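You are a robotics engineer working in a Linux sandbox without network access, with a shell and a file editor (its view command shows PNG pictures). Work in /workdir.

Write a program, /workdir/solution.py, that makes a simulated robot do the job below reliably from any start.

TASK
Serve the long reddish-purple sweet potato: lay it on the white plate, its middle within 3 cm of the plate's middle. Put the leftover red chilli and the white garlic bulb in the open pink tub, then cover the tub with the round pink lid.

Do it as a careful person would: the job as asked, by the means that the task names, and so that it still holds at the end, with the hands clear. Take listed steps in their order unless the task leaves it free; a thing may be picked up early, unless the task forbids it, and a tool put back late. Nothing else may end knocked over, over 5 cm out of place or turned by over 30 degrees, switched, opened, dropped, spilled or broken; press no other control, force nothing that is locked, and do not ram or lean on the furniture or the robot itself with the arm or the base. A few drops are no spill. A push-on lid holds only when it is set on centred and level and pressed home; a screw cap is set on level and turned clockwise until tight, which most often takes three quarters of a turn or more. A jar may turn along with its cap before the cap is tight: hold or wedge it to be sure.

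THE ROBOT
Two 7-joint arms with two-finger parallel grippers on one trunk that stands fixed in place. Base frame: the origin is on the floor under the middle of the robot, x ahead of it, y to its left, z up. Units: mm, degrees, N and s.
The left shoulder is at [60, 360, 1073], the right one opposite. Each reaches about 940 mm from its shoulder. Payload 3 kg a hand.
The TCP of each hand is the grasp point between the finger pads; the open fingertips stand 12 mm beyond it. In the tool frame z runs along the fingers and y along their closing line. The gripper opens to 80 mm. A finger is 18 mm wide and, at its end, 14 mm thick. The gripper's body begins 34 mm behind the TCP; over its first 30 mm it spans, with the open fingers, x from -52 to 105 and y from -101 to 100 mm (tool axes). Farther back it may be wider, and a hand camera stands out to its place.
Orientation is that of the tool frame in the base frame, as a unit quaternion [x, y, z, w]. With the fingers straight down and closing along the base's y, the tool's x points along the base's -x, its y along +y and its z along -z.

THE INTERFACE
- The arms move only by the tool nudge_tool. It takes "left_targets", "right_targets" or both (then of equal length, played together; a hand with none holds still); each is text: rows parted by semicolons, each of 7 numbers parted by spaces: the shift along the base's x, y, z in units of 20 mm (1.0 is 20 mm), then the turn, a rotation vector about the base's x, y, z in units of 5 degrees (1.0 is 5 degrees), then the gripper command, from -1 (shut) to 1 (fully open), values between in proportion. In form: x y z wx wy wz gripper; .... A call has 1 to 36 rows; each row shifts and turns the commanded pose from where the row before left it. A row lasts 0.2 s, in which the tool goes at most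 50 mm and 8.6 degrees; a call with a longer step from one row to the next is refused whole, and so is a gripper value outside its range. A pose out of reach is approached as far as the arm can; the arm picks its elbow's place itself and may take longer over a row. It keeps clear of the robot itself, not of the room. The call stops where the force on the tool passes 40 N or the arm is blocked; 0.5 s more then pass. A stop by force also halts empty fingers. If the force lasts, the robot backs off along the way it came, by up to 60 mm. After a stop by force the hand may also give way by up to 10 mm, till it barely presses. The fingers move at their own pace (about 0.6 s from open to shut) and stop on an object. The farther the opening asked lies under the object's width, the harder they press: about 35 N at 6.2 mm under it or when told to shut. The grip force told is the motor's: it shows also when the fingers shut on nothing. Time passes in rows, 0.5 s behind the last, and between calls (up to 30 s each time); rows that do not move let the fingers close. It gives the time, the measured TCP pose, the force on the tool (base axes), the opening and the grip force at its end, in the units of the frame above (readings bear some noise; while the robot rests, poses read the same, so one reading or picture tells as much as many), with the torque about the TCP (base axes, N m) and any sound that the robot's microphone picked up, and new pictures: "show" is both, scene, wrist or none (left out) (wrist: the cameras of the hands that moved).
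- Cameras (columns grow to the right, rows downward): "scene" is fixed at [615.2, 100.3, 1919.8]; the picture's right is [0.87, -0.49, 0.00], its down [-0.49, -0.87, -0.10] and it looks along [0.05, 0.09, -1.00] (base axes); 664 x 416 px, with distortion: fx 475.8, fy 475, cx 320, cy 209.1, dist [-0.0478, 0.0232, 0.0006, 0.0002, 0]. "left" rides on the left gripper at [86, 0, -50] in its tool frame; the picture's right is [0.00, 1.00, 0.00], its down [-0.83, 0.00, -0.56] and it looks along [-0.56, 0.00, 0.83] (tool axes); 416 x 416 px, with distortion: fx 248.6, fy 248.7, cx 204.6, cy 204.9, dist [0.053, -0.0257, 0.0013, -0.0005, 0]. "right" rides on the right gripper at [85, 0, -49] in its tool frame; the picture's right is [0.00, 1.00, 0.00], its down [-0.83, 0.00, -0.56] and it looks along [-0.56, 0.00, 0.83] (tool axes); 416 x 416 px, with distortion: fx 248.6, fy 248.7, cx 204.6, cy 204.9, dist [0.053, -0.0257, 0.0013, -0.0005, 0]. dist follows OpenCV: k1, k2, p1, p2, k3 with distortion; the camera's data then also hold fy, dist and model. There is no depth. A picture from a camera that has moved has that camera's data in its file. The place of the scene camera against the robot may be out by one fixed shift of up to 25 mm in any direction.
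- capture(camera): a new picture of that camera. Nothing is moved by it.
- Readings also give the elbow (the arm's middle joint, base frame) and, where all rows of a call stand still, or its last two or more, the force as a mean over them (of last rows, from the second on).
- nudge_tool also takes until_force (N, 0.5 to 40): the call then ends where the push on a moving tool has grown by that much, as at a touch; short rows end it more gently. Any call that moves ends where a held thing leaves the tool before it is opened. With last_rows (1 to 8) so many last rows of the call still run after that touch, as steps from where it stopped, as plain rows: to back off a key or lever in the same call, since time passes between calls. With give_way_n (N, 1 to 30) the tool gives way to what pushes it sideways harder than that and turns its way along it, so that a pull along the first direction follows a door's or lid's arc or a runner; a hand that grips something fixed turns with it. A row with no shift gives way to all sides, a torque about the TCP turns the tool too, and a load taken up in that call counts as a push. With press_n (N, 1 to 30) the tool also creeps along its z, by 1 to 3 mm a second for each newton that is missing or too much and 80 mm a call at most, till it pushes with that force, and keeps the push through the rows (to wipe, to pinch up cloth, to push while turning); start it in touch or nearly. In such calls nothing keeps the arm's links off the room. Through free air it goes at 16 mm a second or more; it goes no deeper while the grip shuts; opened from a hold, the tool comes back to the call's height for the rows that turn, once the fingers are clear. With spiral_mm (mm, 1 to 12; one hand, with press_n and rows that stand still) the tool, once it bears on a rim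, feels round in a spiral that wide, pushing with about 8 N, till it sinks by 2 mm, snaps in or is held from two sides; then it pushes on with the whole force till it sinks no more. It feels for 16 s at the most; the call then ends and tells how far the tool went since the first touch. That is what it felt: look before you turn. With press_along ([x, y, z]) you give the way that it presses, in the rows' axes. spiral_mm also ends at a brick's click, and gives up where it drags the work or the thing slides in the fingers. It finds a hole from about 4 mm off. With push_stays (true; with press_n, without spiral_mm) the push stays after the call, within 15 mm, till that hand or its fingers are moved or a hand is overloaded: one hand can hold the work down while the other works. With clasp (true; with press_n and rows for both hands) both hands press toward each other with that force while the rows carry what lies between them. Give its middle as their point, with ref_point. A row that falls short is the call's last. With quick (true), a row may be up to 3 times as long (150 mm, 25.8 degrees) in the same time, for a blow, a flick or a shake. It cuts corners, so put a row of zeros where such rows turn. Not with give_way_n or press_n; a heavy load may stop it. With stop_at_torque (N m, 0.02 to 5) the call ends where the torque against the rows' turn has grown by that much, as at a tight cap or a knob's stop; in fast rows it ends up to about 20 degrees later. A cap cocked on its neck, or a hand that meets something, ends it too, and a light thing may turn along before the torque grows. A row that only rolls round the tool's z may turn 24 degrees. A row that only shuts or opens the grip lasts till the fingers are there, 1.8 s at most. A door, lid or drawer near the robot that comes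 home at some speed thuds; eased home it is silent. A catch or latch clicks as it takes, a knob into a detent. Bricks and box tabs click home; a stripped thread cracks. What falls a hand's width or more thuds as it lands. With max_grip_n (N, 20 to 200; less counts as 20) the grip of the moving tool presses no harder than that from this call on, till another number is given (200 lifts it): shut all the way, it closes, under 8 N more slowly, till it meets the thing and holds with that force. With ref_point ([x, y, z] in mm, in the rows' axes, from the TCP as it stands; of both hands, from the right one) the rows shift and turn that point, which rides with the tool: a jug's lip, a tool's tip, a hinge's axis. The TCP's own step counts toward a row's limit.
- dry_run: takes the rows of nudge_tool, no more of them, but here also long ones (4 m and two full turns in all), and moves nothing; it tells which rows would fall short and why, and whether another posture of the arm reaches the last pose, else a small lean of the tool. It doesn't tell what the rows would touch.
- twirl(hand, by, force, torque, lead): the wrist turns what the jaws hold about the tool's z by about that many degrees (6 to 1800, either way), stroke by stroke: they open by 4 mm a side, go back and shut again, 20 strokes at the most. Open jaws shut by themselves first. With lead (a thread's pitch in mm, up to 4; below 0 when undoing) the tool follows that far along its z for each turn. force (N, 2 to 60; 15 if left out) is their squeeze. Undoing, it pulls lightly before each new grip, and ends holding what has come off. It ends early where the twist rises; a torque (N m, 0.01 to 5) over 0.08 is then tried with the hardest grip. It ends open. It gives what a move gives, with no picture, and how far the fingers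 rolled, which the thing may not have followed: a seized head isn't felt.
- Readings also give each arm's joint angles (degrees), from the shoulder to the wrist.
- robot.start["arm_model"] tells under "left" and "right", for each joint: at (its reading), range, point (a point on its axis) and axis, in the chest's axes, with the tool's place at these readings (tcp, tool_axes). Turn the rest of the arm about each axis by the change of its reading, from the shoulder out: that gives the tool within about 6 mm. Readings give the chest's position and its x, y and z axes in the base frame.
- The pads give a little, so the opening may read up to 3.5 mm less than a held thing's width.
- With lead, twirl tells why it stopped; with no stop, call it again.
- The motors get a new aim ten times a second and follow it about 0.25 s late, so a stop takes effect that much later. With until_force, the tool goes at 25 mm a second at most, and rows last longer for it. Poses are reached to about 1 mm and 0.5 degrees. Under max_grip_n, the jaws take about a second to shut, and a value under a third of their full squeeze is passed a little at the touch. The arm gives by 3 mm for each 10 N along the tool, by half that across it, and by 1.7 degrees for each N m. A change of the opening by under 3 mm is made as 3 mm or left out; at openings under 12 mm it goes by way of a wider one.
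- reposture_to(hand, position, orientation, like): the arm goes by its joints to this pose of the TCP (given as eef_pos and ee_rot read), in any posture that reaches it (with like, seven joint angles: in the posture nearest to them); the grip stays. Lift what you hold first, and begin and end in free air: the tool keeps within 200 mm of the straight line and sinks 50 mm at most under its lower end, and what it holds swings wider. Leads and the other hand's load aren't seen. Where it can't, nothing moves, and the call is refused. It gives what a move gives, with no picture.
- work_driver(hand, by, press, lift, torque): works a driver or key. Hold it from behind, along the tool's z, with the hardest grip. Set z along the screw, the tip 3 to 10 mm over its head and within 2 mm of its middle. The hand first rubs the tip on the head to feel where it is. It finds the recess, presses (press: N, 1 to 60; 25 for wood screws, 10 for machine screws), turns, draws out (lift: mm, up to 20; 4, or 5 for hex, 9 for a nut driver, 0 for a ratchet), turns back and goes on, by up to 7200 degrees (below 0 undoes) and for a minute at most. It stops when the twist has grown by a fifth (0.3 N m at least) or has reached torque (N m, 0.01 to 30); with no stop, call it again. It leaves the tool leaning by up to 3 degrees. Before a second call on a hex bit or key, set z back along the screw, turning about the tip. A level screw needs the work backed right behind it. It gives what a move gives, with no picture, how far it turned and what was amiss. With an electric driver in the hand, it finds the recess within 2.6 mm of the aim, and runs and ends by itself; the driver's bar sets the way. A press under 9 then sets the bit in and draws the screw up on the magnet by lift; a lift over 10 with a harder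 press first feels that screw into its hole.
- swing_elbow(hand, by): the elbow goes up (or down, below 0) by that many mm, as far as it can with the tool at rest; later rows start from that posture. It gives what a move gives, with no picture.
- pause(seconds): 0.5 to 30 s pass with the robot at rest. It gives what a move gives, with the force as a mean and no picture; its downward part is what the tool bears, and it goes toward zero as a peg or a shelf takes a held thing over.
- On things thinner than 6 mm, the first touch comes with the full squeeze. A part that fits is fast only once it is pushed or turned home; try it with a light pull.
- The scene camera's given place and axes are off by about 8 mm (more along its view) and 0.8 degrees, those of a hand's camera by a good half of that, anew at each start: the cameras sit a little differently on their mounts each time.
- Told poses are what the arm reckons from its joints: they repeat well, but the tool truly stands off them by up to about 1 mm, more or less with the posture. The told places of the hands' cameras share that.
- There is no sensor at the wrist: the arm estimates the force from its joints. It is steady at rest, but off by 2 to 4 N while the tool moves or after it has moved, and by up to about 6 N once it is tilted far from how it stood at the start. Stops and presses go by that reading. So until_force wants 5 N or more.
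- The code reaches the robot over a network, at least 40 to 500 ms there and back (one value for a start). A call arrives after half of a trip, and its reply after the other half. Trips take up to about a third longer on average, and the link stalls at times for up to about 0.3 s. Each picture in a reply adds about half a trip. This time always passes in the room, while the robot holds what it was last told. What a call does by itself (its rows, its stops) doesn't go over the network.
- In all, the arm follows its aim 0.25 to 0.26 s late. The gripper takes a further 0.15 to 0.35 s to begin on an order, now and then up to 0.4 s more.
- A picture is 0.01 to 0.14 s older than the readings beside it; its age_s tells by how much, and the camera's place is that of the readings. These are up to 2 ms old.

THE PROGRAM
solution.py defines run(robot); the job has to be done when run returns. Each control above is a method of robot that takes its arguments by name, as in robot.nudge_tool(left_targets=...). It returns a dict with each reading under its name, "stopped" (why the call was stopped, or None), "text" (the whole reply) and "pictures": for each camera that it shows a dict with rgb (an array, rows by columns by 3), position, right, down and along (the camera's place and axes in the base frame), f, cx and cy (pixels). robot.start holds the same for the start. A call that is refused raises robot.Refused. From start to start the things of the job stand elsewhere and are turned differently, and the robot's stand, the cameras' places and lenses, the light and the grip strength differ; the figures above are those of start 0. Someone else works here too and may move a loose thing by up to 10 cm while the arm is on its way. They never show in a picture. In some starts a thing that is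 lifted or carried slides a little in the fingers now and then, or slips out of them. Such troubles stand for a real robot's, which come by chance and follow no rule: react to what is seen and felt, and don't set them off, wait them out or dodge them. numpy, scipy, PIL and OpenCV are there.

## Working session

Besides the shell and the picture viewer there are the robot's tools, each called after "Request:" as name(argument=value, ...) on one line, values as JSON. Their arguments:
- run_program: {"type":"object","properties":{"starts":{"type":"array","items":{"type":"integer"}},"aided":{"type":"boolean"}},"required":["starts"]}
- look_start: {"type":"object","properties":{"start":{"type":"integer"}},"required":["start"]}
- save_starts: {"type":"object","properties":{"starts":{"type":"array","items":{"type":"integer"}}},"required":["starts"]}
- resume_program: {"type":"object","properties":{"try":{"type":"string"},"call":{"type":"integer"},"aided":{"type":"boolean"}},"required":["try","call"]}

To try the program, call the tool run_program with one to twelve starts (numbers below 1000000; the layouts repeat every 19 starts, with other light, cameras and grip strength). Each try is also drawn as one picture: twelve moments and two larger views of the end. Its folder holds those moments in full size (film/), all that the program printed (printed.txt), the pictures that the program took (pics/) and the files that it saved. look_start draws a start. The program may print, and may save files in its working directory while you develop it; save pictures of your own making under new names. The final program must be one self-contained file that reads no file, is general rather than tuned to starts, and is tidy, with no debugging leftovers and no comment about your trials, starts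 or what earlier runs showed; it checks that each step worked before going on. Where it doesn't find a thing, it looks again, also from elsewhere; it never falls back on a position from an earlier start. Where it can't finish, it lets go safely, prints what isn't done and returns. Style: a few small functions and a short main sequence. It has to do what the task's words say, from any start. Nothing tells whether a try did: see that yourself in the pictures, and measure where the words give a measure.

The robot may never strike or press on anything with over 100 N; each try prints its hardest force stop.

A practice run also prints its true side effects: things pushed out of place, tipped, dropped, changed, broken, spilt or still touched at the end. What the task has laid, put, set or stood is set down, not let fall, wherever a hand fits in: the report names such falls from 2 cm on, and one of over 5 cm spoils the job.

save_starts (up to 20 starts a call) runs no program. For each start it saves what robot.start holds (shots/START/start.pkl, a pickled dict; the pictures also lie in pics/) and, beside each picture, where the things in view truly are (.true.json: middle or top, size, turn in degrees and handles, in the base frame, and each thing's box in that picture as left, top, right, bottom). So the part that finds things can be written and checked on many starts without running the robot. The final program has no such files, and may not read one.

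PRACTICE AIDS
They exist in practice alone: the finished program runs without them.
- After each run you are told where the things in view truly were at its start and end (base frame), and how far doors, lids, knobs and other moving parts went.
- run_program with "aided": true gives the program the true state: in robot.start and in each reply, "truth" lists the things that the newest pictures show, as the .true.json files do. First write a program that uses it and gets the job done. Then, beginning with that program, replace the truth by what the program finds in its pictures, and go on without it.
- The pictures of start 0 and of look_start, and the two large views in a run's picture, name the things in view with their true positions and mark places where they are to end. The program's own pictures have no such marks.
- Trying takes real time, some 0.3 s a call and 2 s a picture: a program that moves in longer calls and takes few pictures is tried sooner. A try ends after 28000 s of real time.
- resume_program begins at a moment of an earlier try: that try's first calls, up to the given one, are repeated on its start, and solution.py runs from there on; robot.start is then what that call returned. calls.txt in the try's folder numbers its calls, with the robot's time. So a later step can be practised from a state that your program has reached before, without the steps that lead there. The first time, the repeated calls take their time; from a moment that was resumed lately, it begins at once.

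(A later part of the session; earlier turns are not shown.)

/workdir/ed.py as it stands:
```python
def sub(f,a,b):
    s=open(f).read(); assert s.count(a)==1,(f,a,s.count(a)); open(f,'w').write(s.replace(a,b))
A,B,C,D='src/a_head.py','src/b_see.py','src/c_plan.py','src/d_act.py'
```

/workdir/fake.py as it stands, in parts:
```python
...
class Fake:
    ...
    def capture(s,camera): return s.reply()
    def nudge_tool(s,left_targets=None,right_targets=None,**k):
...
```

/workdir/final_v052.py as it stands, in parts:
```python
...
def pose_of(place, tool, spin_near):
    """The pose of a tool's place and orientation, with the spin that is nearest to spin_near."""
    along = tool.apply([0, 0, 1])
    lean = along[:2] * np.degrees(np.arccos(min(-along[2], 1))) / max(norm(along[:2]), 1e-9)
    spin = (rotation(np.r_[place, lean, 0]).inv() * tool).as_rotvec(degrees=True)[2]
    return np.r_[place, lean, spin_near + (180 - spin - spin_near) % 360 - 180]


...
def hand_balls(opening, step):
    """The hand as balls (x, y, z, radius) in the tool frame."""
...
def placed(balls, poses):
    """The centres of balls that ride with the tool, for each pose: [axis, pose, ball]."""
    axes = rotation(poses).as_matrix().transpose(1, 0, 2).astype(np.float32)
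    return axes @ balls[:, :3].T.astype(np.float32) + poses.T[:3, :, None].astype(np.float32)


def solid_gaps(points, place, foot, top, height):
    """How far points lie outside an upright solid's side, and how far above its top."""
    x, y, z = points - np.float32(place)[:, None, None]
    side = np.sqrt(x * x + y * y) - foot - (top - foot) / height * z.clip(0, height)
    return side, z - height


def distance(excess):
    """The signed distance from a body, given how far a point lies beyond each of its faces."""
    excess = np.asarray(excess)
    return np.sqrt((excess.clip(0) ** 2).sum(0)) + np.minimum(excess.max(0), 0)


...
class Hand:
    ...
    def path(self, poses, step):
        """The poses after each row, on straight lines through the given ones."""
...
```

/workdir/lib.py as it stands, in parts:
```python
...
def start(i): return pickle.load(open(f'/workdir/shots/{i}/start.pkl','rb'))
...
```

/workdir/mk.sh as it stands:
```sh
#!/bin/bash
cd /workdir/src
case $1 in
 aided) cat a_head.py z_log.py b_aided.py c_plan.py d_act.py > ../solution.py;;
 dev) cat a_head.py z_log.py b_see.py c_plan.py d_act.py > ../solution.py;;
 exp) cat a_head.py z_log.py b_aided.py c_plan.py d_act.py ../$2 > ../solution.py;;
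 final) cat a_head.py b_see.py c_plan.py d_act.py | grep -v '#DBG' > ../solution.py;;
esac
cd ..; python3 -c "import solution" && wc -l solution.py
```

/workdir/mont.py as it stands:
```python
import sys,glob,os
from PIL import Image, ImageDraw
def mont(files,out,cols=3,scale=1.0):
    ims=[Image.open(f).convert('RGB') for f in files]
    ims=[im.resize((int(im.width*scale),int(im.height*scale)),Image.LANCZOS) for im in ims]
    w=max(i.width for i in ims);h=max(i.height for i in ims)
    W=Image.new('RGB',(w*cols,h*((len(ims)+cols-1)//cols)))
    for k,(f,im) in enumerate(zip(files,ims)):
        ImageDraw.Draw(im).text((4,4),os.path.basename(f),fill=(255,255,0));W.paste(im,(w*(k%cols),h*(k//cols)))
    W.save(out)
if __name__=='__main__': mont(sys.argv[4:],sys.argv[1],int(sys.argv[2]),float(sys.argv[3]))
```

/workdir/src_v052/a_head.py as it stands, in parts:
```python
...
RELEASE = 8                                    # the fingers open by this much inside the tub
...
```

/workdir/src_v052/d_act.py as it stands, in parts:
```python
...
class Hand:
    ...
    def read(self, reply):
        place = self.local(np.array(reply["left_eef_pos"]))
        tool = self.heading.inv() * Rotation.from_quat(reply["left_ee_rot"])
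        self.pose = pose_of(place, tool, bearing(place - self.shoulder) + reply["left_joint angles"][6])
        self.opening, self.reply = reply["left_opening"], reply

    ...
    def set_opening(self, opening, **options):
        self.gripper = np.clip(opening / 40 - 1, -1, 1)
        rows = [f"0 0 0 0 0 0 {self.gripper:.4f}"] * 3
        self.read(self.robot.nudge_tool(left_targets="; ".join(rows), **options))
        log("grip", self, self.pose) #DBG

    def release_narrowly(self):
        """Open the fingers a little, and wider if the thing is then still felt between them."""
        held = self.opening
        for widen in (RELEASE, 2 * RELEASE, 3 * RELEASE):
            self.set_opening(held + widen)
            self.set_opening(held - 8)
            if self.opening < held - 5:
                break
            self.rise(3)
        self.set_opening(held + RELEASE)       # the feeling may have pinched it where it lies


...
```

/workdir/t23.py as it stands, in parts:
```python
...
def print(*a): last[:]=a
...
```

```bash
cd /workdir && cat src/b_see.py src/z_log.py; ls runs/052_start152 runs/052_start152/pics | head -100
```

```text
# ---------------------------------------------------------------- seeing

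# A thing's outline is that of an ellipsoid (a ring if flat): its half axes, the height of its
# middle, the range of its redness, a mix of tones that falls by about one across its edge, and
# the share of that edge that has to be found.
Outline = namedtuple("Outline", "half height redness mix needed")
OUTLINES = {
    "plate": Outline((99.5, 99.5, 0.1), 19, (-0.07, 0.09), (-4, 0, 4), 0.7),
    "tub": Outline((107.5, 107.5, 0.1), 126, (0.2, 0.8), (14, 0, 0), 0.6),
    "lid": Outline((120.5, 120.5, 0.1), 3, (0.08, 0.21), (14, 0, 2), 0.65),
    "mug": Outline((41, 41, 0.1), 100, (-0.07, 0.09), (-6, 0, 6), 0.8),
    "potato": Outline((54, 23, 20), 20, (0.33, 0.7), (5, 0, 0), 0.75),
    "chilli": Outline((43, 8, 7), 7, (0.55, 2), (4, 0, 0), 0.68),
    "garlic": Outline((24.5, 24.5, 20), 18, (-0.04, 0.27), (-3, -12, 5), 0.77),
}
KNOB = Outline((11.5, 11.5, 5), 39, None, (14, 0, 0), None)
FIXED_EDGES = [                                # start, size, and weights for the rise in lightness
    ((6, 0), (0, 270), (-20, 0)), ((6, 270), (0, 270), (-20, 0)),           # front lip
    ((486, 621), (0, 150), (25, 0)), ((495, 621), (0, 150), (-25, 0)),      # rim behind the sink
    ((129, 540), (270, 0), (0, 70)), ((129, 549), (270, 0), (0, -70)),      # rim beside the sink
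    ((216, 36), (84, 0), (0, -25)),                                         # foot of the board
    ((21, -18), (180, 0), (0, -70))]                                        # foot of the wall
LENIENCE = 0.15                                # less of the edge will do near a thing's last place
Sighting = namedtuple("Sighting", "found shown thing")      # shares of the edge: found, and in view
MOUNT_PLAY = np.array([[15, 15, 20, 0.8, 0.8, 0.8],         # likely shift and turn: scene camera,
                       [4, 4, 7, 0.4, 0.4, 0.4]])           # and the hand's


def tones(rgb):
    """A picture as redness, blueness and lightness: log(red / green), log(blue / green), log(green)."""
    red, green, blue = cv2.split(np.log(cv2.GaussianBlur(rgb.astype(np.float32), (0, 0), 0.8) + 4))
    return cv2.merge([red - green, blue - green, green])


def steel_tone(shot):
    """The commonest grey of a picture of the counter; it shows the camera's colour cast."""
    pixels = tones(shot["rgb"])[::4, ::4].reshape(-1, 3)
    grey = np.median(pixels, axis=0)
    for _ in range(6):
        grey = np.median(pixels[norm((pixels - grey)[:, :2], axis=1) < 0.05], axis=0)
    return grey


def grid(low, high, step, z=0):
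    """A table of points in a level rectangle."""
    x, y = np.mgrid[low[0]:high[0]:step, low[1]:high[1]:step]
    return np.dstack([x, y, np.full(x.shape, z)])


class Picture:
    """A picture's tones against those of steel, to be read at points in space."""

    def __init__(self, shot, grey):
        self.lens = np.array([[shot["f"], 0, shot["cx"]], [0, shot["fy"], shot["cy"]], [0, 0, 1]])
        maps = cv2.initUndistortRectifyMap(self.lens, np.array(shot["dist"]), None, self.lens,
                                           shot["rgb"].shape[1::-1], cv2.CV_32F)
        self.tones = cv2.remap(tones(shot["rgb"]) - grey, *maps, cv2.INTER_LINEAR, borderValue=[np.nan] * 3)
        self.place = np.array(shot["position"])
        self.axes = np.array([shot["right"], shot["down"], shot["along"]])

    def reframe(self, heading, origin):
        self.place, self.axes = heading.inv().apply(self.place - origin), heading.inv().apply(self.axes)

    def correct(self, error):
        """Allow for a camera that is shifted and turned on its mount by this much, in its own axes."""
        self.place = self.place + error[:3] @ self.axes
        self.axes = Rotation.from_rotvec(error[3:] @ self.axes, degrees=True).apply(self.axes)

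    def corrected(self, points, error):
        """Where points that were seen at their height would be, were the camera corrected."""
        rays = points - self.place
        shift = error[:3] @ self.axes + np.cross(np.radians(error[3:]) @ self.axes, rays)
        return points + shift - rays * shift[..., 2:] / rays[..., 2:]

    def middle(self):
        """The point of the counter's top that the camera looks at."""
        return self.place - self.axes[2] * self.place[2] / self.axes[2, 2]

    def pixels(self, points):
        spots = np.float32((points - self.place) @ (self.lens @ self.axes).T)
        return spots[..., :2] / spots[..., 2:].clip(1)

    def at(self, points):
        """The tones at a table of points; not a number where a point is out of view."""
        return cv2.remap(self.tones, self.pixels(points), None, cv2.INTER_LINEAR, borderValue=[np.nan] * 3)

    def silhouette(self, outline, places, yaw, count):
        """Points round the outline of a thing at each of the places, and their outward normals."""
        axes, middles = turn(yaw).as_matrix(), places + [0, 0, outline.height]
        view = unit((self.place - middles) @ axes / outline.half)
        first = unit([1, 0, 0] - view * view[:, :1])
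        angles = np.arange(count)[:, None] * 2 * np.pi / count
        ring = np.cos(angles) * first[:, None] + np.sin(angles) * np.cross(view, first)[:, None]
        return middles[:, None] + ring * outline.half @ axes.T, unit(ring / outline.half) @ axes.T

    def guesses(self, outline, near, span, floor):
        """The few places on the counter within span of near at which an outline has most contrast."""
        length, width, _ = outline.half
        step = max(3.7, width / 16)
        places = grid([0.7 * width] * 2, [COUNTER_DEPTH, SINK_EDGE], step, floor).reshape(-1, 3)
        inside = turn(np.arange(0, 360, 45)).apply([0.6 * width, 0, outline.height])
        redness = self.at(places[:, None] + inside)[..., 0]
        alike = ((redness > outline.redness[0]) & (redness < outline.redness[1])).sum(1) >= 4
        places = places[alike & (norm(places[:, :2] - near[:2], axis=1) < span)]
        if not len(places):
            return
        yaws, scores = np.arange(0, 180, 10) if length > width else [0], []
        for yaw in yaws:
            points, normals = self.silhouette(outline, places, yaw, 24)
            contrast = (self.at(points - step * normals) - self.at(points + step * normals)) @ outline.mix
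            scores.append(np.nansum(contrast.clip(-0.3, 1), axis=1) / 24)
        scores = np.array(scores)
        for _ in range(3):
            yaw, best = np.unravel_index(scores.argmax(), scores.shape)
            if scores[yaw, best] > 0.25:
                yield Thing(places[best], yaws[yaw])
            scores[:, norm(places - places[best], axis=1) < 15] = 0

    def fit(self, outline, thing):
        """Draw an outline onto the edges near it, letting it swell or shrink a little."""
        swell = 0
        for span in (9, 6, 4, 4):
            (points,), (normals,) = self.silhouette(outline, thing.place[None], thing.yaw, 90)
            pixel = norm(points - self.place, axis=1).mean() / self.lens[0, 0]
            offsets = swell + np.linspace(-span, span, 41)
            inner, outer = [self.at(points[:, None] + normals[:, None] * way[:, None]) @ outline.mix
                            for way in (offsets - 1.5 * pixel, offsets + 1.5 * pixel)]
            shown, contrast = np.isfinite(inner + outer).all(1), np.nan_to_num(inner - outer)
            edges, strong = offsets[contrast.argmax(1)], shown & (contrast.max(1) > 0.4)
            lever = np.cross(points - thing.place, normals)[:, 2] * np.pi / 180
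            effects = np.c_[normals[:, :2], lever, np.ones(90)][strong]
            change = least_squares(lambda c: np.r_[effects @ c - edges[strong], c / 20, [c[3]] * 6],
                                   [0, 0, 0, swell], loss="cauchy").x
            thing = Thing(thing.place + [*change[:2], 0], thing.yaw + change[2])
            swell = change[3].clip(-4, 4)
        return Sighting((np.abs(effects @ change - edges[strong]) < 2.5).sum() / 90, shown.mean(), thing)

    def with_handle(self, mug):
        """The mug, turned toward the light ridge of its handle; None if that does not show."""
        yaws = np.arange(0, 360, 3)
        spokes = np.stack([turn(yaws).apply([radius, 0, 80]) for radius in (56, 62, 68)], axis=1)
        light = self.at(mug.place + spokes)[..., 2]
        ridge = (light - np.maximum(np.roll(light, 4, 0), np.roll(light, -4, 0))).clip(0, 0.6).sum(1)
        return Thing(mug.place, yaws[ridge.argmax()]) if ridge.max() > 0.7 else None

    def balanced(self, chilli):
        """The chilli, placed at the middle of its red area: its outline tapers at one end."""
        offsets = grid([-72, -16], [73, 17], 1) @ turn(chilli.yaw).as_matrix().T
        red = self.at(chilli.place + offsets + [0, 0, 7])[..., 0] > 0.42
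        _, areas = cv2.connectedComponents(np.uint8(red))
        return Thing(chilli.place + offsets[areas == areas[72, 16]].mean(0), chilli.yaw)

    def search(self, name, last=None, lenience=0):
        """A thing as this picture shows it, near where it was last or anywhere; None if it does not."""
        outline = OUTLINES[name]
        near, span = (last.place, 115) if last else (self.place, np.inf)
        sightings = [self.fit(outline, guess) for floor in ([0, LID_SEAT] if name == "lid" else [0])
                     for guess in self.guesses(outline, near, span, floor)]
        found, shown, thing = max(sightings, key=lambda sighting: sighting.found, default=(0, 0, None))
        if name == "lid" and found > 0.35 and shown < 0.7:
            found, shown, thing = self.fit(KNOB, thing)
        if found < outline.needed - lenience:
            return None
        if name == "mug":
            return self.with_handle(thing)
        return self.balanced(thing) if name == "chilli" else thing

    def agrees(self, name, thing):
        """Whether the part of a thing that is in view lies where it is thought to."""
        found, shown, fitted = self.fit(OUTLINES[name], thing)
        return found >= 0.45 * shown and norm(fitted.place - thing.place) < 7

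    def tub_beside(self, lid):
        """The tub, if from above its mouth shows beside the lid that lies on it; else None."""
        offsets = grid([-230] * 2, [231] * 2, 2)
        radii = norm(offsets, axis=2)
        red = self.at(lid.place + offsets + [0, 0, 3])[..., 0] > 0.2
        mouth = np.float32(radii < OUTLINES["tub"].half[0])
        area = 4 * cv2.filter2D(np.float32(np.where(red, 1, -1) * (radii > 123)), -1, mouth)
        if lid.place[2] and norm((self.place - lid.place)[:2]) < 120 and area.max() > 300:
            return Thing(lid.place * [1, 1, 0] + offsets.reshape(-1, 3)[area.argmax()], 0)
        return None

    def supported(self, name, thing, things):
        """A small thing that was seen as if on the counter, raised onto what is under it."""
        for other, radius, height in SUPPORTS:
            if name in FOODS and other in things and norm((thing.place - things[other].place)[:2]) < radius:
                ray = self.place - thing.place - [0, 0, OUTLINES[name].height]
                return Thing(thing.place + ray * (things[other].place[2] + height) / ray[2], thing.yaw)
        return thing


def find_counter(picture, headings, play):
    """The counter's heading and front corner: where its fixed edges show, each within play mm."""
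    middle, step = picture.middle(), 3

    def slopes(heading, span):
        points = middle + grid([-span] * 2, [span] * 2, step) @ turn(heading).as_matrix().T
        slope = np.dstack(np.gradient(picture.at(points)[..., 2], step))
        return points, np.nan_to_num(slope).clip(-0.05, 0.05)

    def straightness(heading):
        _, slope = slopes(heading, 500)
        return (slope[..., 0].sum(1) ** 2).sum() + (slope[..., 1].sum(0) ** 2).sum()

    heading = max(headings, key=straightness)
    points, slope = slopes(heading, 1100)
    score = 0
    for start, size, lighter in FIXED_EDGES:
        window = tuple(np.array(size[::-1]) // step + 1)
        strength = cv2.blur(slope @ lighter, window, anchor=(0, 0)).clip(-0.5, 1)
        strength = cv2.dilate(strength, np.ones((2 * play // step + 1,) * 2)) + strength / 10
        score = score + np.roll(strength, -np.array(start) // step, (0, 1))
    if score.max() < 4:
        raise Trouble("the counter is not to be seen")
    return turn(heading), points.reshape(-1, 3)[score.argmax()]


def mount_errors(pictures):
    """The errors of the scene camera (first picture) and the hand's that bring the pictures to agree."""
    seen = [(number, kind, thing.place + [0, 0, OUTLINES[name].height])
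            for number, picture in enumerate(pictures) for kind, name in enumerate(OUTLINES)
            if name != "chilli" and (thing := picture.search(name))]

    def misfit(values):
        errors, places = values[:12].reshape(2, 6), values[12:].reshape(-1, 2)
        gaps = [pictures[number].corrected(middle, errors[min(number, 1)])[:2] - places[kind]
                for number, kind, middle in seen]
        return np.r_[np.ravel(gaps), np.ravel(errors / MOUNT_PLAY)]

    rough = least_squares(misfit, np.zeros(12 + 2 * len(OUTLINES)), loss="soft_l1").x
    return least_squares(misfit, rough, loss="cauchy", f_scale=2).x[:12].reshape(2, 6)


class Eye:
    """Takes pictures in the counter's frame, with the cameras' known errors allowed for."""

    def __init__(self, hand):
        self.hand, self.greys = hand, {}
        self.errors = {"scene": np.zeros(6), "left": np.zeros(6)}

    def picture(self, camera="left"):
        hand = self.hand
        shot = hand.robot.capture(camera=camera)["pictures"][camera]
        note_picture(self, camera, shot) #DBG
        picture = Picture(shot, self.greys.setdefault(camera, steel_tone(shot)))
        picture.reframe(hand.heading, hand.corner)
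        picture.correct(self.errors[camera])
        if camera == "left":                   # blank out the fingers
            gap = max(hand.opening / 2 - 4, 0)
            tips = hand.pose[:3] + rotation(hand.pose).apply([[13, -gap, 12], [13, gap, 12]])
            (left, top), (right, _) = picture.pixels(tips).astype(int)
            picture.tones[top:, :left] = picture.tones[top:, right:] = np.nan
        return picture

    def calibrate(self, pictures):
        """Learn the cameras' errors from a scene picture and several of the hand's, and correct these."""
        self.errors["scene"], self.errors["left"] = mount_errors(pictures)
        for number, picture in enumerate(pictures):
            picture.correct(self.errors["left" if number else "scene"])

import pickle
np.set_printoptions(precision=1,suppress=True,linewidth=200)
LOG=[];RECORD=[]
def log(what,h,want):
    r=h.reply
    LOG.append(f"{r['time']:.1f} {what} {h.pose} err {h.pose-want} F {r['left_contact_force']} q {np.round(r['left_joint angles'])} op {h.opening} {r['stopped'] or ''}")
def finish(job):
    h=job.hand
    open('log.txt','w').write('\n'.join(LOG));pickle.dump(dict(pics=RECORD,heading=h.heading.as_rotvec(degrees=True)[2],corner=h.corner,errors=job.eye.errors,things={k:tuple(v) for k,v in job.things.items()}),open('record2.pkl','wb'))
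def note_picture(eye,camera,shot):
    RECORD.append((camera,shot['position'],eye.hand.opening,eye.hand.pose));LOG.append(f' PIC {len(RECORD)-1} {camera}')
def note_sighting(job,name,thing,lenience):
    old=job.things.get(name)
    if thing or lenience: LOG.append(f"   {name} {thing.place if thing else None} {thing.yaw if thing else 0:.0f} moved {norm((thing.place-old.place)[:2]) if thing and old else 0:.1f}")
def note_release(job,pose):
    h=job.hand;L=job.load;z=placed(L.balls,h.pose[None])[2,0]-L.balls[:,3]
    LOG.append(' REL');print('REL',L.name,'z %.0f short %.1f low %.0f mean %.0f'%(h.pose[2],h.pose[2]-pose[2],z.min()-4,z.mean()-4))
runs/052_start152:
calls.txt
film
film.png
pics
printed.txt
solution.py

runs/052_start152/pics:
000_left.json
000_left.png
000_right.json
000_right.png
000_scene.json
000_scene.png
001_scene.json
001_scene.png
004_scene.json
004_scene.png
007_left.json
007_left.png
013_left.json
013_left.png
019_left.json
019_left.png
023_left.json
023_left.png
028_left.json
028_left.png
037_left.json
037_left.png
048_left.json
048_left.png
053_left.json
053_left.png
058_left.json
058_left.png
063_left.json
063_left.png
074_left.json
074_left.png
082_left.json
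082_left.png
095_left.json
095_left.png
115_left.json
115_left.png
122_left.json
122_left.png
133_left.json
133_left.png
145_left.json
145_left.png
148_left.json
148_left.png
151_left.json
151_left.png
157_left.json
157_left.png
162_left.json
162_left.png
163_scene.json
163_scene.png
171_left.json
171_left.png
175_left.json
175_left.png
178_left.json
178_left.png
183_left.json
183_left.png
189_left.json
189_left.png
190_scene.json
190_scene.png
198_left.json
198_left.png
202_left.json
202_left.png
205_left.json
205_left.png
210_left.json
210_left.png
216_left.json
216_left.png
217_scene.json
217_scene.png
225_left.json
225_left.png
228_left.json
228_left.png
232_left.json
232_left.png
237_left.json
237_left.png
242_left.json
242_left.png
243_scene.json
243_scene.png
251_left.json
```

```bash
cd /workdir && cat > solution.py <<'EOF'
import numpy as np
from PIL import Image
def show(tag, r):
    print(tag, r['time'], np.round(r['left_eef_pos'],1), np.round(r['left_ee_rot'],4), 'F', r['left_contact_force'], 'T', r['left_ft_torque'], 'open', r['left_opening'], r['left_grasp_force'], r.get('stopped'))
def run(robot):
    show('start', robot.start)
    print(robot.start.get('text'))
    r = robot.pause(seconds=1); show('pause', r)
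    for cam in ('left','scene'):
        r = robot.capture(camera=cam)
        print(r.get('truth'))
EOF
```

```text
(no output)
```

Request:
resume_program(try="052_start152", call=110, aided=true)

```text
start 152: the program ran to its end; ended at 243 s after 3 calls; force stops 0; side effects: veg is still touched; pink tub is still touched; chilli was let fall 2 cm into its place; picture: runs/053_start152/film.png
truly, at the start (base frame, mm): sweet potato middle [593.0, 380.0, 880.0], turned 1.0 degrees; plate middle [651.0, 63.0, 871.0], turned -97.0 degrees; chilli middle [578.0, 252.0, 867.0], turned 104.0 degrees; washing tub middle [880.0, 55.0, 923.0], turned -90.0 degrees; garlic middle [780.0, 385.0, 882.0], turned 17.0 degrees; tub lid middle [960.0, 265.0, 882.0], turned -90.0 degrees; sieve middle [926.0, 375.0, 1182.0], turned -90.0 degrees; mug middle [750.0, 263.0, 910.0], turned 60.0 degrees
truly, at the end (base frame, mm): sweet potato middle [650.0, 64.0, 884.0], turned 14.0 degrees; plate middle [651.0, 63.0, 871.0], turned -97.0 degrees; chilli middle [897.0, 41.0, 871.0], turned -104.0 degrees; washing tub middle [855.0, 66.0, 923.0], turned -90.0 degrees; garlic middle [886.0, 27.0, 919.0], turned 1.0 degrees; tub lid middle [960.0, 265.0, 882.0], turned -90.0 degrees; chopping board middle [925.0, -91.0, 1090.0], turned -180.0 degrees; mug middle [750.0, 263.0, 910.0], turned 60.0 degrees; kitchen roll middle [1148.0, 83.0, 1110.0], turned -90.0 degrees; soy sauce bottle middle [1172.0, -50.0, 1125.0], turned -125.0 degrees; sieve middle [926.0, 375.0, 1182.0], turned -90.0 degrees
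truly, parts that move: right sink door turns from 0 (shut) to 95 (open) degrees: 0 at the start, 0 to 0 on the way, 0 at the end; corner cupboard door turns from 0 (shut) to 95 (open) degrees: 0 at the start, 0 to 0 on the way, 0 at the end
ize': [240.0, 240.0, 44.0], 'yaw': -90.0, 'tilt': 0, 'foot_top_z': [860.0, 904.0], 'handles': [[960.0, 265.0, 900.0]]}, {'name': 'chopping board', 'centre': [925.0, -91.0, 1090.0], 'size': [330.0, 460.0, 12.0], 'yaw': -180.0, 'tilt': 85, 'foot_top_z': [860.0, 1319.0]}, {'name': 'mug', 'centre': [750.0, 263.0, 910.0], 'size': [119.0, 80.0, 100.0], 'yaw': 60.0, 'tilt': 0, 'foot_top_z': [860.0, 960.0], 'handles': [[777.0, 309.0, 917.0]]}, {'name': 'kitchen roll', 'centre': [1148.0, 83.0, 1110.0], 'size': [60.0, 60.0, 270.0], 'yaw': -90.0, 'tilt': 0, 'foot_top_z': [975.0, 1245.0]}, {'name': 'soy sauce bottle', 'centre': [1172.0, -50.0, 1125.0], 'size': [86.0, 86.0, 300.0], 'yaw': -125.0, 'tilt': 0, 'foot_top_z': [975.0, 1275.0]}, {'name': 'sieve', 'centre': [926.0, 375.0, 1182.0], 'size': [151.0, 31.0, 171.0], 'yaw': -90.0, 'tilt': 8, 'foot_top_z': [1095.0, 1269.0]}]
[{'name': 'sweet potato', 'centre': [650.0, 64.0, 884.0], 'size': [115.0, 46.0, 42.0], 'yaw': 14.0, 'tilt': 10, 'foot_top_z': [853.0, 915.0]}, {'name': 'plate', 'centre': [651.0, 63.0, 871.0], 'size': [200.0, 190.0, 21.0], 'yaw': -97.0, 'tilt': 0, 'foot_top_z': [860.0, 881.0]}, {'name': 'chilli', 'centre': [897.0, 41.0, 871.0], 'size': [105.0, 18.0, 15.0], 'yaw': -104.0, 'tilt': 0, 'foot_top_z': [864.0, 879.0]}, {'name': 'washing tub', 'centre': [855.0, 66.0, 923.0], 'size': [216.0, 205.0, 126.0], 'yaw': -90.0, 'tilt': 0, 'foot_top_z': [860.0, 986.0]}, {'name': 'garlic', 'centre': [886.0, 27.0, 919.0], 'size': [52.0, 50.0, 46.0], 'yaw': 1.0, 'tilt': 49, 'foot_top_z': [878.0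, 961.0]}, {'name': 'tub lid', 'centre': [960.0, 265.0, 882.0], 'size': [240.0, 240.0, 44.0], 'yaw': -90.0, 'tilt': 0, 'foot_top_z': [860.0, 904.0], 'handles': [[960.0, 265.0, 900.0]]}, {'name': 'chopping board', 'centre': [925.0, -91.0, 1090.0], 'size': [330.0, 460.0, 12.0], 'yaw': -180.0, 'tilt': 85, 'foot_top_z': [860.0, 1319.0]}, {'name': 'mug', 'centre': [750.0, 263.0, 910.0], 'size': [119.0, 80.0, 100.0], 'yaw': 60.0, 'tilt': 0, 'foot_top_z': [860.0, 960.0], 'handles': [[777.0, 309.0, 917.0]]}, {'name': 'kitchen roll', 'centre': [1148.0, 83.0, 1110.0], 'size': [60.0, 60.0, 270.0], 'yaw': -90.0, 'tilt': 0, 'foot_top_z': [975.0, 1245.0]}, {'name': 'soy sauce bottle', 'centre': [1172.0, -50.0, 1125.0], 'size': [86.0, 86.0, 300.0], 'yaw': -125.0, 'tilt': 0, 'foot_top_z': [975.0, 1275.0]}, {'name': 'sieve', 'centre': [926.0, 375.0, 1182.0], 'size': [151.0, 31.0, 171.0], 'yaw': -90.0, 'tilt': 8, 'foot_top_z': [1095.0, 1269.0]}]
```

```bash
cd /workdir && cut -c1-700 runs/053_start152/printed.txt | head -40; ls runs/053_start152/pics runs/053_start152/film | tail -30
```

```text
start 240.6 [887.8  26.9 920.6] [0.936 0.18  0.191 0.233] F [0.2, -1.9, 2.2] T [0.04, -0.17, 0.17] open 49.6 27.3 None
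time: 240.6
left_eef_pos: [887.8, 26.9, 920.6]
left_ee_rot: [0.936, 0.18, 0.191, 0.233]
left_contact_force: [0.2, -1.9, 2.2]
left_ft_torque: [0.04, -0.17, 0.17]
left_opening: 49.6
left_grasp_force: 27.3
left_joint angles: [12.0, 67.1, 17.9, 48.4, -4.0, 33.1, -141.2]
left_elbow: [369.0, 268.2, 1124.1]
right_eef_pos: [259.6, -259.1, 1249.6]
right_ee_rot: [0.0, 1.0, 0.0, 0.0]
right_contact_force: [1.6, 0.3, -0.6]
right_ft_torque: [-0.13, -0.04, -0.09]
right_opening: 80.0
right_grasp_force: 0.0
right_joint angles: [28.1, -58.8, -0.6, 138.6, -0.5, 100.2, 27.7]
right_elbow: [-139.9, -468.1, 1307.1]
left joints allow a turn about the tool's z of: [80.0, -280.0]
chest position: [-0.2, 0.1, 1072.9]
chest axes: [[1.0, 0.0, 0.0001], [0.0, 1.0, 0.0], [-0.0001, 0.0, 1.0]]
pause 242.3 [887.6  27.2 920.1] [0.936 0.18  0.19  0.233] F [0.3, -0.8, 2.3] T [0.03, -0.11, 0.08] open 49.6 28.2 None
[{'name': 'sweet potato', 'centre': [650.0, 64.0, 884.0], 'size': [115.0, 46.0, 42.0], 'yaw': 14.0, 'tilt': 10, 'foot_top_z': [853.0, 915.0]}, {'name': 'plate', 'centre': [651.0, 63.0, 871.0], 'size': [200.0, 190.0, 21.0], 'yaw': -97.0, 'tilt': 0, 'foot_top_z': [860.0, 881.0]}, {'name': 'chilli', 'centre': [897.0, 41.0, 872.0], 'size': [105.0, 18.0, 15.0], 'yaw': -104.0, 'tilt': 0, 'foot_top_z': [864.0, 879.0]}, {'name': 'washing tub', 'centre': [855.0, 66.0, 923.0], 'size': [216.0, 205.0, 126.0], 'yaw': -90.0, 'tilt': 0, 'foot_top_z': [860.0, 986.0]}, {'name': 'garlic', 'centre': [886.0, 27.0, 919.0], 'size': [52.0, 50.0, 46.0], 'yaw': 1.0, 'tilt': 49, 'foot_top_z': [878.0, 961.0]}, {'name'
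[{'name': 'sweet potato', 'centre': [650.0, 64.0, 884.0], 'size': [115.0, 46.0, 42.0], 'yaw': 14.0, 'tilt': 10, 'foot_top_z': [853.0, 915.0]}, {'name': 'plate', 'centre': [651.0, 63.0, 871.0], 'size': [200.0, 190.0, 21.0], 'yaw': -97.0, 'tilt': 0, 'foot_top_z': [860.0, 881.0]}, {'name': 'chilli', 'centre': [897.0, 41.0, 871.0], 'size': [105.0, 18.0, 15.0], 'yaw': -104.0, 'tilt': 0, 'foot_top_z': [864.0, 879.0]}, {'name': 'washing tub', 'centre': [855.0, 66.0, 923.0], 'size': [216.0, 205.0, 126.0], 'yaw': -90.0, 'tilt': 0, 'foot_top_z': [860.0, 986.0]}, {'name': 'garlic', 'centre': [886.0, 27.0, 919.0], 'size': [52.0, 50.0, 46.0], 'yaw': 1.0, 'tilt': 49, 'foot_top_z': [878.0, 961.0]}, {'name'
runs/053_start152/film:
00_0s.png
01_29s.png
02_49s.png
03_76s.png
04_91s.png
05_115s.png
06_129s.png
07_154s.png
08_172s.png
09_205s.png
10_230s.png
11_243s.png

runs/053_start152/pics:
139_left.json
139_left.png
140_scene.json
140_scene.png
```

View /workdir/runs/053_start152/film.png

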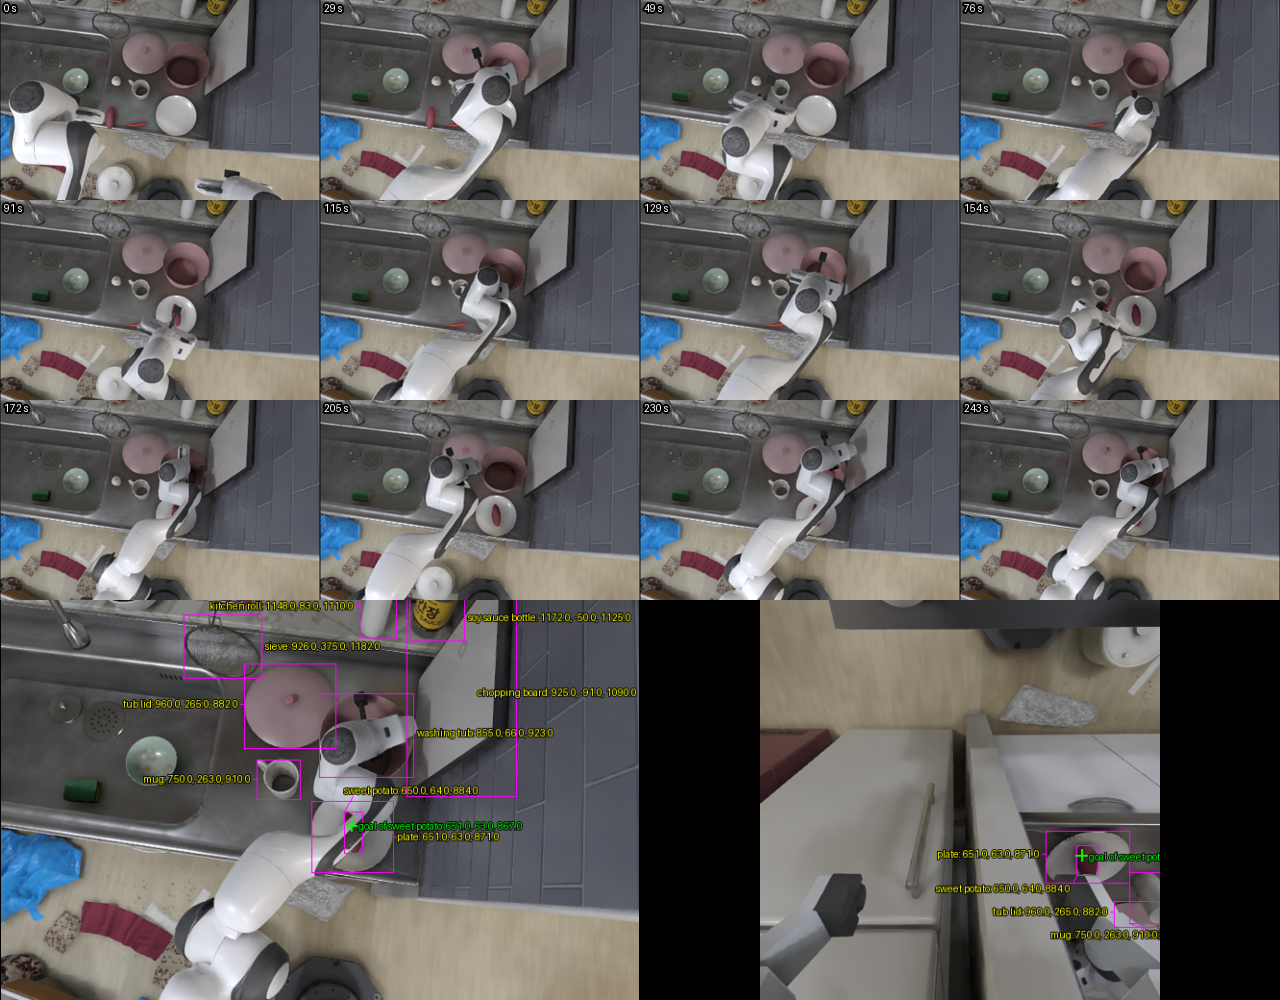

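```bash
cd /workdir && cat > t90.py <<'EOF'
import sys; sys.path.insert(0,'.')
import importlib.util
spec=importlib.util.spec_from_file_location('S','final_v052.py');S=importlib.util.module_from_spec(spec);spec.loader.exec_module(S)
import numpy as np
from scipy.spatial.transform import Rotation as R
np.set_printoptions(precision=1,suppress=True,linewidth=200)
def gaps(tcp,q,op,tub):
    rot=R.from_quat(q)
    pose=S.pose_of(np.array(tcp)-np.array([*tub,860]),rot,0)
    print('pose',pose)
    b=S.hand_balls(op,4); b=b[b[:,2]>-140]
    P=S.placed(b,pose[None])
    side,above=S.solid_gaps(P,[0,0,0],*S.TUB_INSIDE)
    room=(S.distance([-side,above])-b[:,3])[0]
    idx=np.argsort(room); shown=[]
    for i in idx[:3000]:
        if all(np.linalg.norm(b[i,:3]-b[j,:3])>25 for j in shown):
            shown.append(i); p=P[:,0,i]; print('  ',b[i],'room %.1f'%room[i],'at',p,'r %.1f'%np.hypot(*p[:2]), 'bearing %.0f'%np.degrees(np.arctan2(p[1],p[0])))
        if len(shown)>7:break
if __name__=='__main__':
    for op in (49.6,57.6):
        gaps([887.6,27.2,920.1],[0.936,0.18,0.19,0.233],op,[855,66])
EOF
python3 t90.py; python3 mont.py m.png 2 1.5 runs/053_start152/pics/139_left.png runs/053_start152/pics/140_scene.png
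```

```text
pose [  32.6  -38.8   60.1   26.9  -22.5 -158.2]
   [ 89.   0. -63.  22.] room -1.6 at [ 81.7  22.3 135.9] r 84.7 bearing 15
   [-16.   82.1 -34.   -0. ] room -1.0 at [  24.2 -100.9  125. ] r 103.8 bearing -76
   [   0.  -93. -106.   11.] room 0.9 at [-37.2  77.1  99.9] r 85.6 bearing 116
   [ 9.  38.8 12.   0. ] room 1.7 at [ 55.3 -71.4  72.3] r 90.3 bearing -52
   [ 16.   78.4 -34.   -0. ] room 7.2 at [ 50.9 -84.3 131.9] r 98.5 bearing -59
   [  20.3 -100.   -90.5   -0. ] room 8.3 at [-14.6  85.8  89.3] r 87.1 bearing 100
   [ -20.3 -100.   -90.5   -0. ] room 8.6 at [-49.7  68.5  78.2] r 84.6 bearing 126
   [-9.4 43.8 -7.2  0. ] room 11.7 at [ 32.2 -76.4  85.5] r 82.9 bearing -67
pose [  32.6  -38.8   60.1   26.9  -22.5 -158.2]
   [ 89.   0. -63.  22.] room -1.6 at [ 81.7  22.3 135.9] r 84.7 bearing 15
   [ 9.  42.8 12.   0. ] room -1.1 at [ 56.3 -74.8  74.3] r 93.6 bearing -53
   [-16.   82.1 -34.   -0. ] room -1.0 at [  24.2 -100.9  125. ] r 103.8 bearing -76
   [   0.  -93. -106.   11.] room 0.9 at [-37.2  77.1  99.9] r 85.6 bearing 116
   [ 16.   78.4 -34.   -0. ] room 7.2 at [ 50.9 -84.3 131.9] r 98.5 bearing -59
   [  20.3 -100.   -90.5   -0. ] room 8.3 at [-14.6  85.8  89.3] r 87.1 bearing 100
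   [ -20.3 -100.   -90.5   -0. ] room 8.6 at [-49.7  68.5  78.2] r 84.6 bearing 126
   [-9.4 47.8 -7.2  0. ] room 8.7 at [ 33.2 -79.7  87.6] r 86.3 bearing -67
```

View /workdir/m.png

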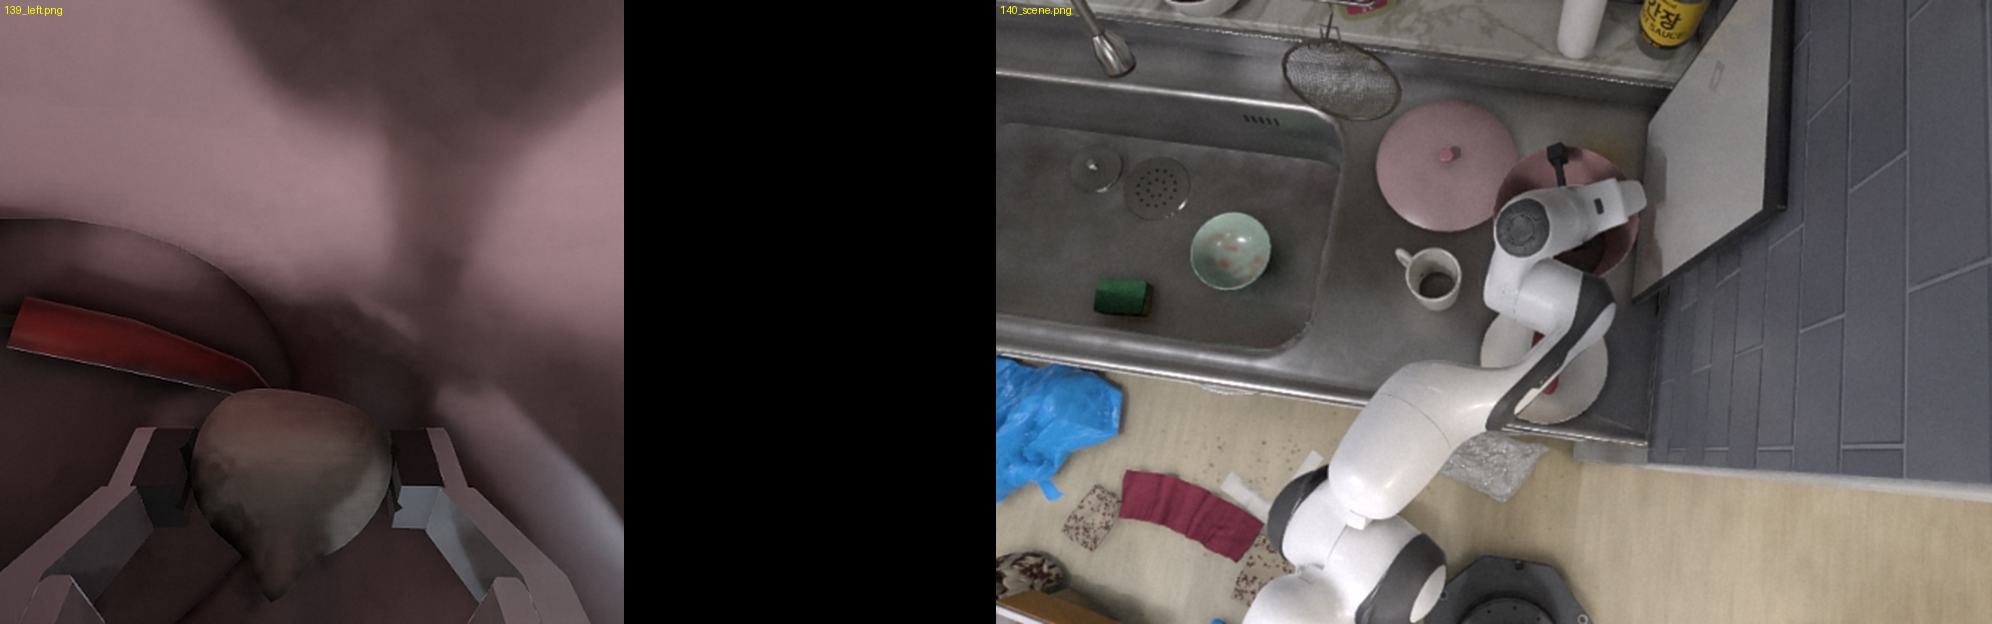

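```bash
cd /workdir && cat > solution.py <<'EOF'
import numpy as np
def show(robot, tag, r):
    t = robot.capture(camera='scene').get('truth')
    th = {x['name']:(x['centre'],x['tilt']) for x in t if x['name'] in ('washing tub','garlic')}
    print(tag, r['time'], np.round(r['left_eef_pos'],1), 'F', r['left_contact_force'], 'T', r['left_ft_torque'], 'open', r['left_opening'], r['left_grasp_force'], r.get('stopped'), th)
def run(robot):
    show(robot,'start', robot.start)
    g=lambda op: op/40-1
    show(robot,'pause', robot.pause(seconds=1))
    op=49.6+8
    for i in range(2):
        show(robot,'up5', robot.nudge_tool(left_targets=f"0 0 0.25 0 0 0 {g(op)}; 0 0 0 0 0 0 {g(op)}; 0 0 0 0 0 0 {g(op)}"))
    for op in (54, 50, 44, 36):
        show(robot,'op%d'%op, robot.nudge_tool(left_targets="; ".join([f"0 0 0 0 0 0 {g(op)}"]*3)))
    for i in range(3):
        show(robot,'up5', robot.nudge_tool(left_targets=f"0 0 0.25 0 0 0 {g(op)}; 0 0 0 0 0 0 {g(op)}; 0 0 0 0 0 0 {g(op)}"))
EOF
```

```text
(no output)
```

Request:
resume_program(try="052_start152", call=113, aided=true)

```text
start 152: the program ran to its end; ended at 264 s after 21 calls; force stops 0; side effects: chilli was let fall 2 cm into its place; garlic was let fall 2 cm into its place; picture: runs/054_start152/film.png
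truly, at the start (base frame, mm): sweet potato middle [593.0, 380.0, 880.0], turned 1.0 degrees; plate middle [651.0, 63.0, 871.0], turned -97.0 degrees; chilli middle [578.0, 252.0, 867.0], turned 104.0 degrees; washing tub middle [880.0, 55.0, 923.0], turned -90.0 degrees; garlic middle [780.0, 385.0, 882.0], turned 17.0 degrees; tub lid middle [960.0, 265.0, 882.0], turned -90.0 degrees; sieve middle [926.0, 375.0, 1182.0], turned -90.0 degrees; mug middle [750.0, 263.0, 910.0], turned 60.0 degrees
truly, at the end (base frame, mm): sweet potato middle [650.0, 64.0, 884.0], turned 14.0 degrees; plate middle [651.0, 63.0, 871.0], turned -97.0 degrees; chilli middle [901.0, 41.0, 871.0], turned -103.0 degrees; washing tub middle [856.0, 64.0, 923.0], turned -90.0 degrees; garlic middle [870.0, 21.0, 887.0], turned 4.0 degrees; tub lid middle [960.0, 265.0, 882.0], turned -90.0 degrees; chopping board middle [925.0, -91.0, 1090.0], turned -180.0 degrees; mug middle [750.0, 263.0, 910.0], turned 60.0 degrees; kitchen roll middle [1148.0, 83.0, 1110.0], turned -90.0 degrees; soy sauce bottle middle [1172.0, -50.0, 1125.0], turned -125.0 degrees; sieve middle [926.0, 375.0, 1182.0], turned -90.0 degrees
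start 245.8 [887.8  27.2 920.4] F [0.9, -0.7, 2.1] T [-0.04, -0.03, 0.07] open 56.7 0.0 None {'washing tub': ([855.0, 66.0, 923.0], 0), 'garlic': ([869.0, 23.0, 887.0], 41)}
pause 248.0 [887.8  27.1 920.4] F [0.9, -0.8, 2.0] T [-0.05, -0.04, 0.07] open 56.9 0.0 None {'washing tub': ([855.0, 66.0, 923.0], 0), 'garlic': ([870.0, 23.0, 887.0], 41)}
up5 249.6 [887.7  27.  923.5] F [1.1, -2.0, -2.8] T [0.24, -0.19, 0.06] open 56.9 0.1 None {'washing tub': ([855.0, 65.0, 926.0], 1), 'garlic': ([869.0, 22.0, 890.0], 41)}
up5 251.3 [888.   26.7 928.7] F [1.3, -1.9, -1.7] T [0.3, -0.13, 0.04] open 56.9 0.1 None {'washing tub': ([855.0, 65.0, 931.0], 1), 'garlic': ([870.0, 22.0, 895.0], 41)}
op54 253.0 [887.9  26.9 929.8] F [1.3, -1.5, -0.6] T [0.3, -0.07, -0.01] open 53.9 0.0 None {'washing tub': ([856.0, 64.0, 923.0], 0), 'garlic': ([870.0, 21.0, 887.0], 40)}
op50 254.7 [887.8  26.8 929.6] F [1.4, -1.5, -0.7] T [0.29, -0.07, -0.02] open 49.8 0.2 None {'washing tub': ([856.0, 64.0, 923.0], 0), 'garlic': ([870.0, 21.0, 887.0], 40)}
op44 256.6 [887.8  26.8 929.6] F [1.4, -1.5, -0.6] T [0.3, -0.08, -0.01] open 43.8 0.1 None {'washing tub': ([856.0, 64.0, 923.0], 0), 'garlic': ([870.0, 21.0, 887.0], 40)}
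op36 258.6 [887.8  26.8 929.6] F [1.3, -1.5, -0.6] T [0.29, -0.09, 0.0] open 35.9 0.0 None {'washing tub': ([856.0, 64.0, 923.0], 0), 'garlic': ([870.0, 21.0, 887.0], 40)}
up5 260.3 [888.   26.7 934.7] F [0.7, -1.4, -0.5] T [0.37, -0.14, -0.02] open 35.9 0.1 None {'washing tub': ([856.0, 64.0, 923.0], 0), 'garlic': ([870.0, 21.0, 887.0], 40)}
up5 262.0 [887.7  26.9 938.5] F [0.8, -1.6, -1.7] T [0.26, -0.25, 0.01] open 35.9 0.2 None {'washing tub': ([856.0, 64.0, 923.0], 0), 'garlic': ([870.0, 21.0, 887.0], 40)}
up5 263.7 [887.7  27.  944.1] F [0.6, -1.5, -0.1] T [0.23, -0.04, 0.01] open 35.9 0.0 None {'washing tub': ([856.0, 64.0, 923.0], 0), 'garlic': ([870.0, 21.0, 887.0], 40)}
```

```bash
cd /workdir && cat runs/054_start152/printed.txt
```

```text
start 245.8 [887.8  27.2 920.4] F [0.9, -0.7, 2.1] T [-0.04, -0.03, 0.07] open 56.7 0.0 None {'washing tub': ([855.0, 66.0, 923.0], 0), 'garlic': ([869.0, 23.0, 887.0], 41)}
pause 248.0 [887.8  27.1 920.4] F [0.9, -0.8, 2.0] T [-0.05, -0.04, 0.07] open 56.9 0.0 None {'washing tub': ([855.0, 66.0, 923.0], 0), 'garlic': ([870.0, 23.0, 887.0], 41)}
up5 249.6 [887.7  27.  923.5] F [1.1, -2.0, -2.8] T [0.24, -0.19, 0.06] open 56.9 0.1 None {'washing tub': ([855.0, 65.0, 926.0], 1), 'garlic': ([869.0, 22.0, 890.0], 41)}
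up5 251.3 [888.   26.7 928.7] F [1.3, -1.9, -1.7] T [0.3, -0.13, 0.04] open 56.9 0.1 None {'washing tub': ([855.0, 65.0, 931.0], 1), 'garlic': ([870.0, 22.0, 895.0], 41)}
op54 253.0 [887.9  26.9 929.8] F [1.3, -1.5, -0.6] T [0.3, -0.07, -0.01] open 53.9 0.0 None {'washing tub': ([856.0, 64.0, 923.0], 0), 'garlic': ([870.0, 21.0, 887.0], 40)}
op50 254.7 [887.8  26.8 929.6] F [1.4, -1.5, -0.7] T [0.29, -0.07, -0.02] open 49.8 0.2 None {'washing tub': ([856.0, 64.0, 923.0], 0), 'garlic': ([870.0, 21.0, 887.0], 40)}
op44 256.6 [887.8  26.8 929.6] F [1.4, -1.5, -0.6] T [0.3, -0.08, -0.01] open 43.8 0.1 None {'washing tub': ([856.0, 64.0, 923.0], 0), 'garlic': ([870.0, 21.0, 887.0], 40)}
op36 258.6 [887.8  26.8 929.6] F [1.3, -1.5, -0.6] T [0.29, -0.09, 0.0] open 35.9 0.0 None {'washing tub': ([856.0, 64.0, 923.0], 0), 'garlic': ([870.0, 21.0, 887.0], 40)}
up5 260.3 [888.   26.7 934.7] F [0.7, -1.4, -0.5] T [0.37, -0.14, -0.02] open 35.9 0.1 None {'washing tub': ([856.0, 64.0, 923.0], 0), 'garlic': ([870.0, 21.0, 887.0], 40)}
up5 262.0 [887.7  26.9 938.5] F [0.8, -1.6, -1.7] T [0.26, -0.25, 0.01] open 35.9 0.2 None {'washing tub': ([856.0, 64.0, 923.0], 0), 'garlic': ([870.0, 21.0, 887.0], 40)}
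up5 263.7 [887.7  27.  944.1] F [0.6, -1.5, -0.1] T [0.23, -0.04, 0.01] open 35.9 0.0 None {'washing tub': ([856.0, 64.0, 923.0], 0), 'garlic': ([870.0, 21.0, 887.0], 40)}
```

```bash
cd /workdir && python3 - <<'EOF'
exec(open('ed.py').read())
sub(D, """        self.set_opening(held + RELEASE)       # the feeling may have pinched it where it lies
""", """        self.set_opening(self.opening + RELEASE)       # clear of it, yet too narrow to jam in the tub
""")
EOF
./mk.sh dev && grep -n "release_narrowly(self)" -A 11 solution.py
```

```text
1083 solution.py
813:    def release_narrowly(self):
814-        """Open the fingers a little, and wider if the thing is then still felt between them."""
815-        held = self.opening
816-        for widen in (RELEASE, 2 * RELEASE, 3 * RELEASE):
817-            self.set_opening(held + widen)
818-            self.set_opening(held - 8)
819-            if self.opening < held - 5:
820-                break
821-            self.rise(3)
822-        self.set_opening(self.opening + RELEASE)       # clear of it, yet too narrow to jam in the tub
823-
824-
```

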